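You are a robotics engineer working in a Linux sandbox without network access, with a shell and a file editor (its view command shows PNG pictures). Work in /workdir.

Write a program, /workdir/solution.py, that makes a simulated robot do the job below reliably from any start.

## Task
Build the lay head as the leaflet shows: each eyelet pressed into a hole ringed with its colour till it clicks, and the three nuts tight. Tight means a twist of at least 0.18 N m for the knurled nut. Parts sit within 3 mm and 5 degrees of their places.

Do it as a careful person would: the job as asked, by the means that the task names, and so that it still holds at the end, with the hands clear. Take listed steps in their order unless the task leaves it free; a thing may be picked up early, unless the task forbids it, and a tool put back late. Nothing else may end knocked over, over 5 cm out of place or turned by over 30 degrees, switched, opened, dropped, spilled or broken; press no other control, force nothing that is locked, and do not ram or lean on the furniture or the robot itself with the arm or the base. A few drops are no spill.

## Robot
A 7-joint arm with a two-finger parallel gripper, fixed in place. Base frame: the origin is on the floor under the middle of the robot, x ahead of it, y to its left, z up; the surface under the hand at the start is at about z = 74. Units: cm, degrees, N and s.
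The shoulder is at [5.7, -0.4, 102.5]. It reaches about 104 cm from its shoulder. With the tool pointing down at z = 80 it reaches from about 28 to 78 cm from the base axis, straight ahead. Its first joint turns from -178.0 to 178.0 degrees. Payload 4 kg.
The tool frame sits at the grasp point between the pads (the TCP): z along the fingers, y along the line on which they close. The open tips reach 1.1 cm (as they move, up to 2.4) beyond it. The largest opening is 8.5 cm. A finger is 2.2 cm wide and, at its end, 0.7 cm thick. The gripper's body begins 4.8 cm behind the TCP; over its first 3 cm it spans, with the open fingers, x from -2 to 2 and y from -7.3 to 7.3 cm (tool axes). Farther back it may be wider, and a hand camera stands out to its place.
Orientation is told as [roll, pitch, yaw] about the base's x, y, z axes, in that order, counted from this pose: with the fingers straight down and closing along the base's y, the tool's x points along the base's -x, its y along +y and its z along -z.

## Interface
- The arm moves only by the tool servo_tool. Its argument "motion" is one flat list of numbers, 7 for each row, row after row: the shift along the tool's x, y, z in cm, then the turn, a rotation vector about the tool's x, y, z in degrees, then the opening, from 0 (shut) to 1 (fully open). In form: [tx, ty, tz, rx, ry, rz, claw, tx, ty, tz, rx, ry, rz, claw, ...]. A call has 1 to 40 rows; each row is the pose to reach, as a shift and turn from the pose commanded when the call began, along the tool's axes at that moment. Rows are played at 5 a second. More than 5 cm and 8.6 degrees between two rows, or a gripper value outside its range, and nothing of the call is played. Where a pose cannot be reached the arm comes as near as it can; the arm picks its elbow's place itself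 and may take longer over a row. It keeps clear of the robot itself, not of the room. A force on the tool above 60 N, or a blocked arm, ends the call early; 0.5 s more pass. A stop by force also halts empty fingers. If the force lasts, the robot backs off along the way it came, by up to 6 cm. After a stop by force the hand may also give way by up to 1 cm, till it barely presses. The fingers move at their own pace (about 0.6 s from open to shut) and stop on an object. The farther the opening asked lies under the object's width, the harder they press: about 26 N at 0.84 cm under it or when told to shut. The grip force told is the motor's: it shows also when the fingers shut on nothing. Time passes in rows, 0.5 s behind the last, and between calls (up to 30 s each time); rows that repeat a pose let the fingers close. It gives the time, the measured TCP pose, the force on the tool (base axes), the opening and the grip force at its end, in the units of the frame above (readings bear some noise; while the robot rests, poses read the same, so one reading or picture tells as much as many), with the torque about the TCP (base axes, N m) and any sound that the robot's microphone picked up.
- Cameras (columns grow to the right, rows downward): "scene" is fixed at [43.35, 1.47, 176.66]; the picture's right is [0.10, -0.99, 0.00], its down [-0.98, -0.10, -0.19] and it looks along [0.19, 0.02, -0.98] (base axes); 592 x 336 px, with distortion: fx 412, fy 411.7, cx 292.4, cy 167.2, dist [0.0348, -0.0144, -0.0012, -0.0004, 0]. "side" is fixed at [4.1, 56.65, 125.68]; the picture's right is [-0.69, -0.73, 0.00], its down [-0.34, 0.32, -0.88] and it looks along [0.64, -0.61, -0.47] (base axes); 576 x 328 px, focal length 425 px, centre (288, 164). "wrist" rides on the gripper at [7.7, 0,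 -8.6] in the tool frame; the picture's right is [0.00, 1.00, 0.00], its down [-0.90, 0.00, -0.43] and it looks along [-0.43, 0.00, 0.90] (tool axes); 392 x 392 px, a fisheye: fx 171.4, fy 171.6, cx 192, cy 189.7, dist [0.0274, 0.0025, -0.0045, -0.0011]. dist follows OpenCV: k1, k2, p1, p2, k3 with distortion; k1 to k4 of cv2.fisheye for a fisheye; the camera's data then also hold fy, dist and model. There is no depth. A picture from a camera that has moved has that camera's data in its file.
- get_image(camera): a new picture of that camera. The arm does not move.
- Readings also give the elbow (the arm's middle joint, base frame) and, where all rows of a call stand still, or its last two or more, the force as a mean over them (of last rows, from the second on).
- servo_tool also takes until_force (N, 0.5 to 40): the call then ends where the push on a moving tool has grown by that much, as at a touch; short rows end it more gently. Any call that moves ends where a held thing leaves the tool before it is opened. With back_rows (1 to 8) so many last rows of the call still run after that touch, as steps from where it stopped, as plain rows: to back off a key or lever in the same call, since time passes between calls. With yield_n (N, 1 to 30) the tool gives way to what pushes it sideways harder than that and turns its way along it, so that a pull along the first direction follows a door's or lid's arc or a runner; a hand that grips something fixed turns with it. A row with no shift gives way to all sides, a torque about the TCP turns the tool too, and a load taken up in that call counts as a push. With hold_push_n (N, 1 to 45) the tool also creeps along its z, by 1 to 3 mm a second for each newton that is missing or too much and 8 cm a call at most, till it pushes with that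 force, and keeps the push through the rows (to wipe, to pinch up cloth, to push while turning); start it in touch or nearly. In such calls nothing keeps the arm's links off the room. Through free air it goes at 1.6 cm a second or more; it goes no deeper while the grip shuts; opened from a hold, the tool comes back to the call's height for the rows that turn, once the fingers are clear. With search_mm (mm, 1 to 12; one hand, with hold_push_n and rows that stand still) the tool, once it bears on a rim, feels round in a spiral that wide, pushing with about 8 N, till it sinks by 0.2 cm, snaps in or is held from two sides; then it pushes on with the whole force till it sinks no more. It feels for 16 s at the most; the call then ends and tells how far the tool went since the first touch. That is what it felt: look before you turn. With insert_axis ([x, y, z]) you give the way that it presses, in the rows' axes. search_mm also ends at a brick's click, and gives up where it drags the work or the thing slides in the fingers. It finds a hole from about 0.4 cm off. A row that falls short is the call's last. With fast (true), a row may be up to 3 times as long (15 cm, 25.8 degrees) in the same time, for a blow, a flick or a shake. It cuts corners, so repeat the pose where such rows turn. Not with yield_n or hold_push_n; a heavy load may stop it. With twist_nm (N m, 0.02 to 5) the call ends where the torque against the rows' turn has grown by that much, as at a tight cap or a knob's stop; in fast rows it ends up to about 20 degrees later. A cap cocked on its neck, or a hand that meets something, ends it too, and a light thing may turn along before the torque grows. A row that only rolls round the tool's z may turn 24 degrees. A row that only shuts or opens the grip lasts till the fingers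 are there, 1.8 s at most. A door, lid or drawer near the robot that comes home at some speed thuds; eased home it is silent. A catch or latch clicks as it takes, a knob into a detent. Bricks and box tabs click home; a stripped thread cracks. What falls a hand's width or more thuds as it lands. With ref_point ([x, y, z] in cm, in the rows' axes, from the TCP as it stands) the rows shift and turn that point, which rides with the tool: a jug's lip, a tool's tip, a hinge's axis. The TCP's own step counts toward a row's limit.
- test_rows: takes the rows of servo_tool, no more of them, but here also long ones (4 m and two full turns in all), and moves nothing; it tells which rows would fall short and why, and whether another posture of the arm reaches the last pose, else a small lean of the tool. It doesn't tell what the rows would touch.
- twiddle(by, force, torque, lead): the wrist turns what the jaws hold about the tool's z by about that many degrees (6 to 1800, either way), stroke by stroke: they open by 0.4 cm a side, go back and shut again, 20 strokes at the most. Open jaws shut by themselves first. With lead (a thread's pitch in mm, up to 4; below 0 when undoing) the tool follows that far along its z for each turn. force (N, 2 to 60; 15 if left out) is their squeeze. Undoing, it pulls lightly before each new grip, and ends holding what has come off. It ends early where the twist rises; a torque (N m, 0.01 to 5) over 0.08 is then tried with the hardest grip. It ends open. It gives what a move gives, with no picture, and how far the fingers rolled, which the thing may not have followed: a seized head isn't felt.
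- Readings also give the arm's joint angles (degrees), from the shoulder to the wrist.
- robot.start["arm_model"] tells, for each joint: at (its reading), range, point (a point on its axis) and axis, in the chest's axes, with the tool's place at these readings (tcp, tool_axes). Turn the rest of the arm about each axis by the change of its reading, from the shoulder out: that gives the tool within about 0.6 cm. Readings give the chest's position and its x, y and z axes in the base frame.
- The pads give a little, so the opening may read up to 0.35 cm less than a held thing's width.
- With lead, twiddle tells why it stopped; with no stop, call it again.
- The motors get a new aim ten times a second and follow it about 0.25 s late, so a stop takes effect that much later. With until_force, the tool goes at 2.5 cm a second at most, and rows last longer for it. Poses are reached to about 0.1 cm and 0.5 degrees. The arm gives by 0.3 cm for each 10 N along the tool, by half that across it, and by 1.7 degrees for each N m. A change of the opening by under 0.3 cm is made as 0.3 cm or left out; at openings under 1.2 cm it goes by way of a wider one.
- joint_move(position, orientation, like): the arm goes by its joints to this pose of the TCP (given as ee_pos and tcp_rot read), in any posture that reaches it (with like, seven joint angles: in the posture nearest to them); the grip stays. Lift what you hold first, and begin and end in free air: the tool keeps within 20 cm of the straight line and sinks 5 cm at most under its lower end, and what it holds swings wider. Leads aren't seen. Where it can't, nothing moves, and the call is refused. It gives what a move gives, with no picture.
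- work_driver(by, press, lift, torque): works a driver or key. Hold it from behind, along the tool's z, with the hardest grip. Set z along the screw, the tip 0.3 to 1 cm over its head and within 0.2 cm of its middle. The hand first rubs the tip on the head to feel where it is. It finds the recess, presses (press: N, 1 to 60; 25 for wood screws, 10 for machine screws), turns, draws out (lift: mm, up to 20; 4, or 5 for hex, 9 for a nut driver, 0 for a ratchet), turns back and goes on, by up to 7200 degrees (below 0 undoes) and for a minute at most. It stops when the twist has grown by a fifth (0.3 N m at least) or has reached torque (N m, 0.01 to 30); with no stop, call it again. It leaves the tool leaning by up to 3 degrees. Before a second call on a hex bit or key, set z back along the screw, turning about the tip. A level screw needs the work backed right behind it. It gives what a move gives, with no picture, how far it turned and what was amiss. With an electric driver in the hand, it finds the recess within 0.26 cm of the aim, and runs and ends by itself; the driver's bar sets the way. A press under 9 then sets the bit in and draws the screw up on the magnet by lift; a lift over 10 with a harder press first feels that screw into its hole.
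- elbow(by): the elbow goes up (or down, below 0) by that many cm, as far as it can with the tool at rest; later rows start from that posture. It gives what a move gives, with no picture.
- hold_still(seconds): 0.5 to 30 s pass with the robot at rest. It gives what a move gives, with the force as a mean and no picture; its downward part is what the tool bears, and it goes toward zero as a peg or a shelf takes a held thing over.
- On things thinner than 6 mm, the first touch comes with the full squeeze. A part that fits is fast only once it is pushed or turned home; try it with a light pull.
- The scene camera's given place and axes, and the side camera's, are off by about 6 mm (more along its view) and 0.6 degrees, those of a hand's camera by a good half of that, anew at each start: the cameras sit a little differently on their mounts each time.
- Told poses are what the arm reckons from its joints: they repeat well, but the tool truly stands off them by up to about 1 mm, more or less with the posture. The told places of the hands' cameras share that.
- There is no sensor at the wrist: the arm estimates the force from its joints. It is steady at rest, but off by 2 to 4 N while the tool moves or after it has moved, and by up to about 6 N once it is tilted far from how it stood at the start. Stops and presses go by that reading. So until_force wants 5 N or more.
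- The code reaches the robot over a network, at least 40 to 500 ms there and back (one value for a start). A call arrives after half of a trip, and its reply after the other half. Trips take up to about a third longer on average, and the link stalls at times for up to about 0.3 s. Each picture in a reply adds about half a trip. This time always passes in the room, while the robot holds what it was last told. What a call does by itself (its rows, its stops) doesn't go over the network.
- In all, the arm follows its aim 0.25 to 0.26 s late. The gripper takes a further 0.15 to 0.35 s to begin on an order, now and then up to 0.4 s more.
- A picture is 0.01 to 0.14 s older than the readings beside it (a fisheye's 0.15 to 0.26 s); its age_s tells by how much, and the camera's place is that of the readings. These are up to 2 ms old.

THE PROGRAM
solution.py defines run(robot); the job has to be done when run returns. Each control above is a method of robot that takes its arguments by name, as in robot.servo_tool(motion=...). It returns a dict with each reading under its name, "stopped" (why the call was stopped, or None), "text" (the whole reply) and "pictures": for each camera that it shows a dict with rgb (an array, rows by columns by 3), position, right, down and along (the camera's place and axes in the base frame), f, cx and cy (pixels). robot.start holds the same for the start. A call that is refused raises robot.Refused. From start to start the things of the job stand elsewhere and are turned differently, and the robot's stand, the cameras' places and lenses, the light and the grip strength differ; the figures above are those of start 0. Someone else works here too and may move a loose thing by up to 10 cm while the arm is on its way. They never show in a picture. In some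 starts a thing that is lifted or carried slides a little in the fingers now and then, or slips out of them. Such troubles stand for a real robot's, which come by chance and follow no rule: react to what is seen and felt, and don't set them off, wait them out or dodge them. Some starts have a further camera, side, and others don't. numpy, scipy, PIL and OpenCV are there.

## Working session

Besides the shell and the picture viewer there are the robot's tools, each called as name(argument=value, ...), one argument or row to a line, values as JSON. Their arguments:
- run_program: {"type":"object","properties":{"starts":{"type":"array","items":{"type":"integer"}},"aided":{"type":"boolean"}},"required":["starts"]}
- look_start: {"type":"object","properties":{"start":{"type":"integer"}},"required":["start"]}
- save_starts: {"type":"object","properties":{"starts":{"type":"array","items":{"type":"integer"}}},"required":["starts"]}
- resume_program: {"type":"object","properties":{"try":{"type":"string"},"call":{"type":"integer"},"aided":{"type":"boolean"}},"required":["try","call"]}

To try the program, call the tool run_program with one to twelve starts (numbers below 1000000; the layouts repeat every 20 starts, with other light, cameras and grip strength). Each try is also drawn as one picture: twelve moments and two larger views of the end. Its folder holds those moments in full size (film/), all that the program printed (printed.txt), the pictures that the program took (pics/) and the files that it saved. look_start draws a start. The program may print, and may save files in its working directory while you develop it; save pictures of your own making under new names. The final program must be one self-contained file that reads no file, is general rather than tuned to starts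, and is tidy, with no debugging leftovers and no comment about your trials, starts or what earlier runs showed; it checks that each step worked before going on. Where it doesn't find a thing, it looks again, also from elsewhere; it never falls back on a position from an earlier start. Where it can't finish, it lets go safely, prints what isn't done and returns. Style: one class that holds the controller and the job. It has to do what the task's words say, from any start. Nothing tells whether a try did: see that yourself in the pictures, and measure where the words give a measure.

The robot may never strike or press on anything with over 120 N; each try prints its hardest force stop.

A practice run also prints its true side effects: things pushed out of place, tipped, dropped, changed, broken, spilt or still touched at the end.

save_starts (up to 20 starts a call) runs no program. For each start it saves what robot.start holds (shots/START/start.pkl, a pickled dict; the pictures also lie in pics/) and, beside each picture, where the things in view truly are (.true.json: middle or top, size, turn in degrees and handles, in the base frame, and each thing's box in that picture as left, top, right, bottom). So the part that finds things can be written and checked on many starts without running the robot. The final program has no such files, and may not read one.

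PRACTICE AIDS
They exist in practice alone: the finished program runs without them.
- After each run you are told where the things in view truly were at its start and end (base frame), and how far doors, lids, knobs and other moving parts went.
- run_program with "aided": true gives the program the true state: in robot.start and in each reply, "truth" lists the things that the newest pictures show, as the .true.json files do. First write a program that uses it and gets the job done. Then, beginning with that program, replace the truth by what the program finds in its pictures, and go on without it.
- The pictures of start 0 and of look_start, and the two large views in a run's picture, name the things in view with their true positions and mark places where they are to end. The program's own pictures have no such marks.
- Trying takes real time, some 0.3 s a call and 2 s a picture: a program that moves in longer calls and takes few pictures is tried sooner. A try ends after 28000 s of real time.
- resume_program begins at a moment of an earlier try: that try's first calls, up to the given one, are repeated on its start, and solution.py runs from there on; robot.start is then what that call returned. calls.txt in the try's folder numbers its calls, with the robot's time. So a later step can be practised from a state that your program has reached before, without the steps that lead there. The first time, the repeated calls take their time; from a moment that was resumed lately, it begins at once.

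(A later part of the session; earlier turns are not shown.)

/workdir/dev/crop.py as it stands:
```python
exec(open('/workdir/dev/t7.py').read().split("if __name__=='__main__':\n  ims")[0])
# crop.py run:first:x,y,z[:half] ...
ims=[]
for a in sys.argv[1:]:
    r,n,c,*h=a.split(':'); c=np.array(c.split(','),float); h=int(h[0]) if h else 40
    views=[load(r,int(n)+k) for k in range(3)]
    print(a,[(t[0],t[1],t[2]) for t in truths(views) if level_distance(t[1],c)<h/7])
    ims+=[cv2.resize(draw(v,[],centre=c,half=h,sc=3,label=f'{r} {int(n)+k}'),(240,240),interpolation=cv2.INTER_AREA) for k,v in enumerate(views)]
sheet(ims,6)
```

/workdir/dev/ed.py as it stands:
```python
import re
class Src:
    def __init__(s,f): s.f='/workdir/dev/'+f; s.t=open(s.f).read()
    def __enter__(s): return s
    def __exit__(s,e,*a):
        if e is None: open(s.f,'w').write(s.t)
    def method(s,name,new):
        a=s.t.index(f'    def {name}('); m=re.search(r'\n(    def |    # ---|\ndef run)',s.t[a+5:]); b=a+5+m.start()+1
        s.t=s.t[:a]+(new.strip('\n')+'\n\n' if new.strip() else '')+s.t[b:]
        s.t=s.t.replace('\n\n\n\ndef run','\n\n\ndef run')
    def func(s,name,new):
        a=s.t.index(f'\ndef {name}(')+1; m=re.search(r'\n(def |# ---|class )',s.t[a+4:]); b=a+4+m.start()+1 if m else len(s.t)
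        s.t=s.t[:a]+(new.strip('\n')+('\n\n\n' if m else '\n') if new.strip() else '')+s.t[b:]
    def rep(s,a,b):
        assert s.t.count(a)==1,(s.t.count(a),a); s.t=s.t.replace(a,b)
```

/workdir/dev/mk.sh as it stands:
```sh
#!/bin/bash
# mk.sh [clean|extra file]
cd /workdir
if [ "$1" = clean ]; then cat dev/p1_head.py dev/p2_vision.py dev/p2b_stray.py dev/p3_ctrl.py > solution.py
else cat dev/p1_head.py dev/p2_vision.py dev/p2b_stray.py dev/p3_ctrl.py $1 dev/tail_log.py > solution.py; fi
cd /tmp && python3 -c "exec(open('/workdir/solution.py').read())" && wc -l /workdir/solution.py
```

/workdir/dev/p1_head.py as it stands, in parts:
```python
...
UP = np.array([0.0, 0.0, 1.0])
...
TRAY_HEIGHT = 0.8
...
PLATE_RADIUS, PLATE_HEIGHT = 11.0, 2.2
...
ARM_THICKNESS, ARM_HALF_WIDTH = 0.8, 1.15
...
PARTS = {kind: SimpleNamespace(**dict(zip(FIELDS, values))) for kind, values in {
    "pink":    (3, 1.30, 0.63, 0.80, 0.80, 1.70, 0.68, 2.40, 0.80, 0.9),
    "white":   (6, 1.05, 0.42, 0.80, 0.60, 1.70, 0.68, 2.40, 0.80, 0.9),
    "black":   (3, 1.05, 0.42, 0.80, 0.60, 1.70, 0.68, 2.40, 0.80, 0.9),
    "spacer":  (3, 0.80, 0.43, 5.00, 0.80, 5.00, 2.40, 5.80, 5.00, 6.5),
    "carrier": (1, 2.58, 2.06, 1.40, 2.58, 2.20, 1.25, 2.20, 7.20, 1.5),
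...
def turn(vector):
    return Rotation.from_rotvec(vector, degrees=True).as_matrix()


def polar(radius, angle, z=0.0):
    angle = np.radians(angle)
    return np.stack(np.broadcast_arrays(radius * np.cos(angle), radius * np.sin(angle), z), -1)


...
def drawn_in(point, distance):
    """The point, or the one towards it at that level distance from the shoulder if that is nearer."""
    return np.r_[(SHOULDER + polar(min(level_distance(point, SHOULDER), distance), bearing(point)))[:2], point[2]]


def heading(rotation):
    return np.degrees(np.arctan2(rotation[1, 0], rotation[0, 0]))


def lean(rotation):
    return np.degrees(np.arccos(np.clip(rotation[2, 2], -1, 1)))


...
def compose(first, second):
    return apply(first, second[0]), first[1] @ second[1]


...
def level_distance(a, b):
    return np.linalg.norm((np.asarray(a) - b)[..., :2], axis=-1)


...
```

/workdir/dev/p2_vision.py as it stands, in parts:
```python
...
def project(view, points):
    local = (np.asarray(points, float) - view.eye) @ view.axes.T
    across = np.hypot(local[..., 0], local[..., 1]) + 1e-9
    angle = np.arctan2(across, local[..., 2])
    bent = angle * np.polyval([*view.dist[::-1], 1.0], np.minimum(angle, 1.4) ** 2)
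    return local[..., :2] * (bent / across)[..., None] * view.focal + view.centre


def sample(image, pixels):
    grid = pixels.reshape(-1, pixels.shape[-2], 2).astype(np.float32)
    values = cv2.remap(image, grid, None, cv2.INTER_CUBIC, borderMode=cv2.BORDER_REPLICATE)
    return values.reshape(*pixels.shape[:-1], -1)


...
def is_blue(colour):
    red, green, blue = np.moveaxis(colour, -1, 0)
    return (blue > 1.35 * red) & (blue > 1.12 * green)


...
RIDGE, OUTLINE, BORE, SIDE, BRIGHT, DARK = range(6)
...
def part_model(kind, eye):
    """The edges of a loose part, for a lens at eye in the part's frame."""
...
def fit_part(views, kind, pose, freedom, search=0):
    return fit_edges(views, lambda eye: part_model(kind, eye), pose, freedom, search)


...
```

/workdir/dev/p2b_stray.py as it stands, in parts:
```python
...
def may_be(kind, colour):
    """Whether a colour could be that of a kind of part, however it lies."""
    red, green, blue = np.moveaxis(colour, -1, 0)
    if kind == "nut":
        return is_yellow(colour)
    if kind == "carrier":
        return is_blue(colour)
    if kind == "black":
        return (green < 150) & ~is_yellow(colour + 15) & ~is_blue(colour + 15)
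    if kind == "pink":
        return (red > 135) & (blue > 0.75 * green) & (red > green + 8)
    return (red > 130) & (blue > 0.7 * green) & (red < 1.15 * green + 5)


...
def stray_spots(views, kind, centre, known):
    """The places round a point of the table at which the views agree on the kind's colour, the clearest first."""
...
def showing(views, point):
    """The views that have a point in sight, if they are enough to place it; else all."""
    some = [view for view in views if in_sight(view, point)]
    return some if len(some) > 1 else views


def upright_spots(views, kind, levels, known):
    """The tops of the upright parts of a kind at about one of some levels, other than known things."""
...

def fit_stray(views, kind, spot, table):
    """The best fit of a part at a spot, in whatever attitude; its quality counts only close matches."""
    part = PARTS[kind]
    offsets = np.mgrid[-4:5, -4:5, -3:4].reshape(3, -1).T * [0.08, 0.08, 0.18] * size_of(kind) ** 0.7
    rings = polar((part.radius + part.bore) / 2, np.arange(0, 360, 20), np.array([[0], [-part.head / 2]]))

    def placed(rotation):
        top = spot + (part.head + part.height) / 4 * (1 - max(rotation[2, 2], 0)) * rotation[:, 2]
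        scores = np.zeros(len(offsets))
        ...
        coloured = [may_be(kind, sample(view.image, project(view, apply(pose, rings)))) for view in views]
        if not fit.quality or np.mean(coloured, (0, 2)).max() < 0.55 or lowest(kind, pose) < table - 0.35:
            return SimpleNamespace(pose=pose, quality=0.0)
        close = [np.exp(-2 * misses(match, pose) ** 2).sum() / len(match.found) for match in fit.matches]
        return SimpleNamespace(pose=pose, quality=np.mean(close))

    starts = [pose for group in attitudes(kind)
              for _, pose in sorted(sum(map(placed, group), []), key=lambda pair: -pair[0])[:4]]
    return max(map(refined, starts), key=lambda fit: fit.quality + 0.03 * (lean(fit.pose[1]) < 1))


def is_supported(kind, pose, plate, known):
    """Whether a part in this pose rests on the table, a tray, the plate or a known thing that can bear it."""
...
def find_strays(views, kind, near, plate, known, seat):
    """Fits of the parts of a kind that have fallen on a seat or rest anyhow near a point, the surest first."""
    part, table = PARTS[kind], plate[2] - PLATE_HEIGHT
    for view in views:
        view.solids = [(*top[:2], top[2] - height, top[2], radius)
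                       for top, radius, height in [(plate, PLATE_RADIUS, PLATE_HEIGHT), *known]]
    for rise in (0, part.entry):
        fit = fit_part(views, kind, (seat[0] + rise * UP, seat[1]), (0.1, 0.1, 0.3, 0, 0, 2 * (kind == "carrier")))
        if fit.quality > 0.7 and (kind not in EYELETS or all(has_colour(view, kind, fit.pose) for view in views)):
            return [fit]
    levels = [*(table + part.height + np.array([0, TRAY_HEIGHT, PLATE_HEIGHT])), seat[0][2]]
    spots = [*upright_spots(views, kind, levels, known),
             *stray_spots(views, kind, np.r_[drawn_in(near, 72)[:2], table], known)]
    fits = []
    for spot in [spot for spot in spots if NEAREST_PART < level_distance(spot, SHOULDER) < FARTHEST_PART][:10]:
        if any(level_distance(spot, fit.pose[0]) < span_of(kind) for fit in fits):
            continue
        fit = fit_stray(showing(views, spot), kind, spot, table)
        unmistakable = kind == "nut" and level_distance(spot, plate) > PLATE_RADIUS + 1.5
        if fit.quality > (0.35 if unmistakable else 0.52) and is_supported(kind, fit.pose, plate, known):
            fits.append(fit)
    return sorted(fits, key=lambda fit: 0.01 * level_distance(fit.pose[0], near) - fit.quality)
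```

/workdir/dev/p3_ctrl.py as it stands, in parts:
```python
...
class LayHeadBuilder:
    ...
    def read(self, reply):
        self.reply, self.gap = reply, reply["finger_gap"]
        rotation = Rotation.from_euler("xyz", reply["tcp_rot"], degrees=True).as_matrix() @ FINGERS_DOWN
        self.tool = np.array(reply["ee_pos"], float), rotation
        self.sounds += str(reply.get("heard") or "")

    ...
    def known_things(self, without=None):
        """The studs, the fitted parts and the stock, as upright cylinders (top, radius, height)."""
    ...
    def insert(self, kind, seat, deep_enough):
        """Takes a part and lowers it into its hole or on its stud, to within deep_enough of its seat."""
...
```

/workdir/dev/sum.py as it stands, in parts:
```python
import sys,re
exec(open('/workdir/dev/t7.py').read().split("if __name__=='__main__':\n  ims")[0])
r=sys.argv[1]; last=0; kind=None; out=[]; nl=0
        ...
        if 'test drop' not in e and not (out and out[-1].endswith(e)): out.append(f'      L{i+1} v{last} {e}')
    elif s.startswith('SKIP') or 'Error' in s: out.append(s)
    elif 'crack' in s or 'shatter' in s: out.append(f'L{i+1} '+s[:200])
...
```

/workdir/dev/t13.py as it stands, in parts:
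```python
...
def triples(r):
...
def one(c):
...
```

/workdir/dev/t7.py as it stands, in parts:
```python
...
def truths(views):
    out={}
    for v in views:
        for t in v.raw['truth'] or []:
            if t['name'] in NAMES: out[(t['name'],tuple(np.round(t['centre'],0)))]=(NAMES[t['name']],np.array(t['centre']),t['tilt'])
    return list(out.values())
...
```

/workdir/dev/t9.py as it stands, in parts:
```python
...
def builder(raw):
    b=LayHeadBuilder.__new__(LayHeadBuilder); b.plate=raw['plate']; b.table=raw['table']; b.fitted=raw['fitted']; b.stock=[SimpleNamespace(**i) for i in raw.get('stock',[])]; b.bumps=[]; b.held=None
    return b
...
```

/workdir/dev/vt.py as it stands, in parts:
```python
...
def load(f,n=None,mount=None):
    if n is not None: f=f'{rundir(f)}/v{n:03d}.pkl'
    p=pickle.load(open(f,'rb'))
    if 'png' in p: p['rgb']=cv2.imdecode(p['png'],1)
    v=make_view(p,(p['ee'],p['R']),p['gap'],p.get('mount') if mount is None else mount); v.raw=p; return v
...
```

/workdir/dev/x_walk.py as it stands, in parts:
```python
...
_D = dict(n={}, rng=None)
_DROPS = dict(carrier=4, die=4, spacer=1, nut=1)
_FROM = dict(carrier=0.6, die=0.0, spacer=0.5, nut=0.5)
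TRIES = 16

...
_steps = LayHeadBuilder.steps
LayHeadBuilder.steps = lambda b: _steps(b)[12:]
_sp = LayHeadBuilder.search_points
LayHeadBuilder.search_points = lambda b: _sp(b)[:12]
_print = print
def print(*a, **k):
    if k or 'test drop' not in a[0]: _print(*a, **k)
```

```bash
cd /workdir/dev; cat > /tmp/e4.py <<'EOF'
import sys; sys.path.insert(0,'/workdir/dev')
from ed import Src
with Src('p2b_stray.py') as s:
    s.rep('''            fits.append(fit)
''','''            fits.append(fit)
            if fit.quality - 0.01 * level_distance(spot, near) > 0.7:
                break
''')
EOF
python3 /tmp/e4.py
python3 - <<'EOF'
t=open('x_walk.py').read()
t=t.replace("_DROPS = dict(carrier=4, die=4, spacer=1, nut=1)","_DROPS = dict(carrier=6, die=4, spacer=1, nut=1)").replace("carrier=0.6","carrier=0.55")
t=t.replace("_sp(b)[:12]","_sp(b)[:4]").replace("_steps(b)[12:]","_steps(b)[12:16]")
t=t.replace("TRIES = 16","TRIES = 11")
open('x_walk.py','w').write(t)
EOF
./mk.sh dev/x_walk.py; sed -i "s/elif s.startswith('SKIP') or 'Error' in s: out.append(s)/elif s.startswith('SKIP'): out.append(s)/" sum.py
```

```text
1635 /workdir/solution.py
```

run_program(
  starts=[29,33,36,22],
  aided=true,
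)

```text
start 29: the program ran to its end; ended at 1606 s after 687 calls; force stops 0; side effects: none; picture: runs/033_start29/film.png
truly, at the start (base frame, cm): lay plate middle [64.7, 3.1, 78.4], turned -81.0 degrees; die carrier middle [73.1, -20.3, 75.1], turned -84.0 degrees; closing die middle [71.1, -33.5, 75.4], turned -117.0 degrees; long spacer middle [62.0, -13.5, 77.3], turned -90.0 degrees; long spacer middle [62.0, -20.0, 77.3], turned -90.0 degrees; long spacer middle [62.0, -26.5, 77.3], turned -90.0 degrees; pink eyelet middle [58.5, 34.8, 75.6], turned -90.0 degrees; pink eyelet middle [64.1, 40.1, 75.6], turned -78.0 degrees; pink eyelet middle [58.5, 24.0, 75.6], turned -90.0 degrees; black eyelet middle [64.1, 29.4, 75.6], turned -90.0 degrees; white eyelet middle [69.7, 34.8, 75.6], turned -90.0 degrees; white eyelet middle [58.5, 40.2, 75.6], turned -90.0 degrees; black eyelet middle [69.7, 24.0, 75.6], turned -90.0 degrees; white eyelet middle [58.5, 29.4, 75.6], turned -90.0 degrees; white eyelet middle [64.1, 34.8, 75.6], turned -90.0 degrees; black eyelet middle [69.7, 40.2, 75.6], turned -90.0 degrees
truly, at the end (base frame, cm): lay plate middle [64.7, 3.1, 78.4], turned -81.0 degrees; die carrier middle [66.3, 3.0, 83.8], turned -81.0 degrees; closing die middle [71.1, -33.5, 75.4], turned -117.0 degrees; long spacer middle [62.3, -2.8, 78.7], turned -143.0 degrees; long spacer middle [71.0, 4.2, 78.7], turned 132.0 degrees; long spacer middle [60.6, 8.1, 78.7], turned 137.0 degrees; pink eyelet middle [58.5, 34.8, 75.6], turned -90.0 degrees; pink eyelet middle [64.1, 40.1, 75.6], turned -78.0 degrees; pink eyelet middle [58.5, 24.0, 75.6], turned -90.0 degrees; black eyelet middle [64.1, 29.4, 75.6], turned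 -90.0 degrees; white eyelet middle [69.7, 34.8, 75.6], turned -90.0 degrees; white eyelet middle [58.5, 40.2, 75.6], turned -90.0 degrees; black eyelet middle [69.7, 24.0, 75.6], turned -90.0 degrees; white eyelet middle [58.5, 29.4, 75.6], turned -90.0 degrees; white eyelet middle [64.1, 34.8, 75.6], turned -90.0 degrees; black eyelet middle [69.7, 40.2, 75.6], turned -90.0 degrees
Trying again: the part slipped out of the fingers
Stopping: no carrier is to be seen
Not fitted: 3 x pink, 6 x white, 3 x black, 1 x carrier, 3 x nut, 1 x die

start 33: the program ran to its end; ended at 920 s after 392 calls; force stops 0; side effects: none; picture: runs/033_start33/film.png
truly, at the start (base frame, cm): lay plate middle [65.4, 2.9, 78.4], turned -100.0 degrees; die carrier middle [81.1, -19.9, 75.1], turned -76.0 degrees; closing die middle [71.2, -35.9, 75.4], turned -78.0 degrees; long spacer middle [62.0, -13.5, 77.3], turned -90.0 degrees; long spacer middle [62.0, -20.0, 77.3], turned -90.0 degrees; long spacer middle [62.0, -26.5, 77.3], turned -90.0 degrees; pink eyelet middle [58.5, 34.8, 75.6], turned -90.0 degrees; pink eyelet middle [64.1, 40.2, 75.6], turned -90.0 degrees; pink eyelet middle [58.5, 24.0, 75.6], turned -90.0 degrees; black eyelet middle [64.1, 29.4, 75.6], turned -90.0 degrees; white eyelet middle [69.7, 34.8, 75.6], turned -89.0 degrees; white eyelet middle [58.5, 40.2, 75.6], turned -90.0 degrees; black eyelet middle [69.7, 24.0, 75.6], turned -90.0 degrees; white eyelet middle [58.5, 29.4, 75.6], turned -90.0 degrees; white eyelet middle [64.1, 34.8, 75.6], turned -90.0 degrees; black eyelet middle [69.7, 40.2, 75.6], turned -90.0 degrees
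truly, at the end (base frame, cm): lay plate middle [65.4, 2.9, 78.4], turned -100.0 degrees; die carrier middle [67.6, 2.1, 79.1], turned -18.0 degrees; closing die middle [71.2, -35.9, 75.4], turned -78.0 degrees; long spacer middle [71.8, 1.7, 78.7], turned 84.0 degrees; long spacer middle [63.4, 8.9, 78.7], turned -42.0 degrees; long spacer middle [61.3, -2.0, 78.7], turned -22.0 degrees; pink eyelet middle [58.5, 34.8, 75.6], turned -90.0 degrees; pink eyelet middle [64.1, 40.2, 75.6], turned -90.0 degrees; pink eyelet middle [58.5, 24.0, 75.6], turned -90.0 degrees; black eyelet middle [64.1, 29.4, 75.6], turned -90.0 degrees; white eyelet middle [69.7, 34.8, 75.6], turned -89.0 degrees; white eyelet middle [58.5, 40.2, 75.6], turned -90.0 degrees; black eyelet middle [69.7, 24.0, 75.6], turned -90.0 degrees; white eyelet middle [58.5, 29.4, 75.6], turned -90.0 degrees; white eyelet middle [64.1, 34.8, 75.6], turned -90.0 degrees; black eyelet middle [69.7, 40.2, 75.6], turned -90.0 degrees
Stopping: no carrier is to be seen
Not fitted: 3 x pink, 6 x white, 3 x black, 1 x carrier, 3 x nut, 1 x die

start 36: the program ran to its end; ended at 755 s after 327 calls; force stops 0; side effects: none; picture: runs/033_start36/film.png
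truly, at the start (base frame, cm): lay plate middle [62.0, 3.7, 78.4], turned -97.0 degrees; die carrier middle [77.1, -23.2, 75.1], turned -81.0 degrees; closing die middle [72.1, -36.6, 75.4], turned -58.0 degrees; long spacer middle [62.0, -13.5, 77.3], turned -90.0 degrees; long spacer middle [62.0, -20.0, 77.3], turned -90.0 degrees; long spacer middle [62.0, -26.5, 77.3], turned -90.0 degrees; pink eyelet middle [58.5, 34.8, 75.6], turned -90.0 degrees; pink eyelet middle [64.1, 40.2, 75.6], turned -90.0 degrees; pink eyelet middle [58.5, 24.0, 75.6], turned -90.0 degrees; black eyelet middle [64.1, 29.4, 75.6], turned -90.0 degrees; white eyelet middle [69.7, 34.8, 75.6], turned -90.0 degrees; white eyelet middle [58.5, 40.2, 75.6], turned -90.0 degrees; black eyelet middle [69.7, 24.0, 75.6], turned -90.0 degrees; white eyelet middle [58.5, 29.4, 75.6], turned -90.0 degrees; white eyelet middle [64.1, 34.8, 75.6], turned -90.0 degrees; black eyelet middle [69.7, 40.2, 75.6], turned -90.0 degrees
truly, at the end (base frame, cm): lay plate middle [62.0, 3.7, 78.4], turned -97.0 degrees; die carrier middle [62.2, 4.5, 82.7], turned 12.0 degrees; closing die middle [72.1, -36.6, 75.4], turned -58.0 degrees; long spacer middle [68.4, 2.9, 78.7], turned -15.0 degrees; long spacer middle [59.6, 9.6, 78.7], turned -131.0 degrees; long spacer middle [58.2, -1.5, 78.7], turned -158.0 degrees; pink eyelet middle [58.5, 34.8, 75.6], turned -90.0 degrees; pink eyelet middle [64.1, 40.2, 75.6], turned -90.0 degrees; pink eyelet middle [58.5, 24.0, 75.6], turned -90.0 degrees; black eyelet middle [64.1, 29.4, 75.6], turned -90.0 degrees; white eyelet middle [69.7, 34.8, 75.6], turned -90.0 degrees; white eyelet middle [58.5, 40.2, 75.6], turned -90.0 degrees; black eyelet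 middle [69.7, 24.0, 75.6], turned -90.0 degrees; white eyelet middle [58.5, 29.4, 75.6], turned -90.0 degrees; white eyelet middle [64.1, 34.8, 75.6], turned -90.0 degrees; black eyelet middle [69.7, 40.2, 75.6], turned -90.0 degrees
Stopping: no carrier is to be seen
Not fitted: 3 x pink, 6 x white, 3 x black, 1 x carrier, 3 x nut, 1 x die

start 22: the program ran to its end; ended at 827 s after 379 calls; force stops 0; side effects: none; picture: runs/033_start22/film.png
truly, at the start (base frame, cm): lay plate middle [63.1, 6.0, 78.4], turned -74.0 degrees; die carrier middle [84.0, -20.1, 75.1], turned -86.0 degrees; closing die middle [74.0, -33.6, 75.4], turned -94.0 degrees; long spacer middle [62.0, -13.5, 77.3], turned -90.0 degrees; long spacer middle [62.0, -20.0, 77.3], turned -90.0 degrees; long spacer middle [62.0, -26.5, 77.3], turned -90.0 degrees; pink eyelet middle [58.5, 34.8, 75.6], turned -90.0 degrees; pink eyelet middle [64.1, 40.2, 75.6], turned -90.0 degrees; pink eyelet middle [58.5, 24.0, 75.6], turned -90.0 degrees; black eyelet middle [64.1, 29.4, 75.6], turned -90.0 degrees; white eyelet middle [69.7, 34.8, 75.6], turned -90.0 degrees; white eyelet middle [58.5, 40.2, 75.6], turned -90.0 degrees; black eyelet middle [69.7, 24.0, 75.6], turned -90.0 degrees; white eyelet middle [58.5, 29.4, 75.6], turned -90.0 degrees; white eyelet middle [64.1, 34.8, 75.6], turned -90.0 degrees; black eyelet middle [69.7, 40.2, 75.6], turned -90.0 degrees
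truly, at the end (base frame, cm): lay plate middle [63.1, 6.0, 78.4], turned -74.0 degrees; die carrier middle [64.7, 6.5, 82.3], turned -74.0 degrees; closing die middle [74.0, -33.6, 75.4], turned -94.0 degrees; long spacer middle [69.3, 7.8, 78.7], turned -63.0 degrees; long spacer middle [61.6, -0.2, 78.7], turned 5.0 degrees; long spacer middle [58.5, 10.4, 78.7], turned -56.0 degrees; pink eyelet middle [58.5, 34.8, 75.6], turned -90.0 degrees; pink eyelet middle [64.1, 40.2, 75.6], turned -90.0 degrees; pink eyelet middle [58.5, 24.0, 75.6], turned -90.0 degrees; black eyelet middle [64.1, 29.4, 75.6], turned -90.0 degrees; white eyelet middle [69.7, 34.8, 75.6], turned -90.0 degrees; white eyelet middle [58.5, 40.2, 75.6], turned -90.0 degrees; black eyelet middle [69.7, 24.0, 75.6], turned -90.0 degrees; white eyelet middle [58.5, 29.4, 75.6], turned -90.0 degrees; white eyelet middle [64.1, 34.8, 75.6], turned -90.0 degrees; black eyelet middle [69.7, 40.2, 75.6], turned -90.0 degrees
Not fitted: 3 x pink, 6 x white, 3 x black, 3 x nut, 1 x die
```

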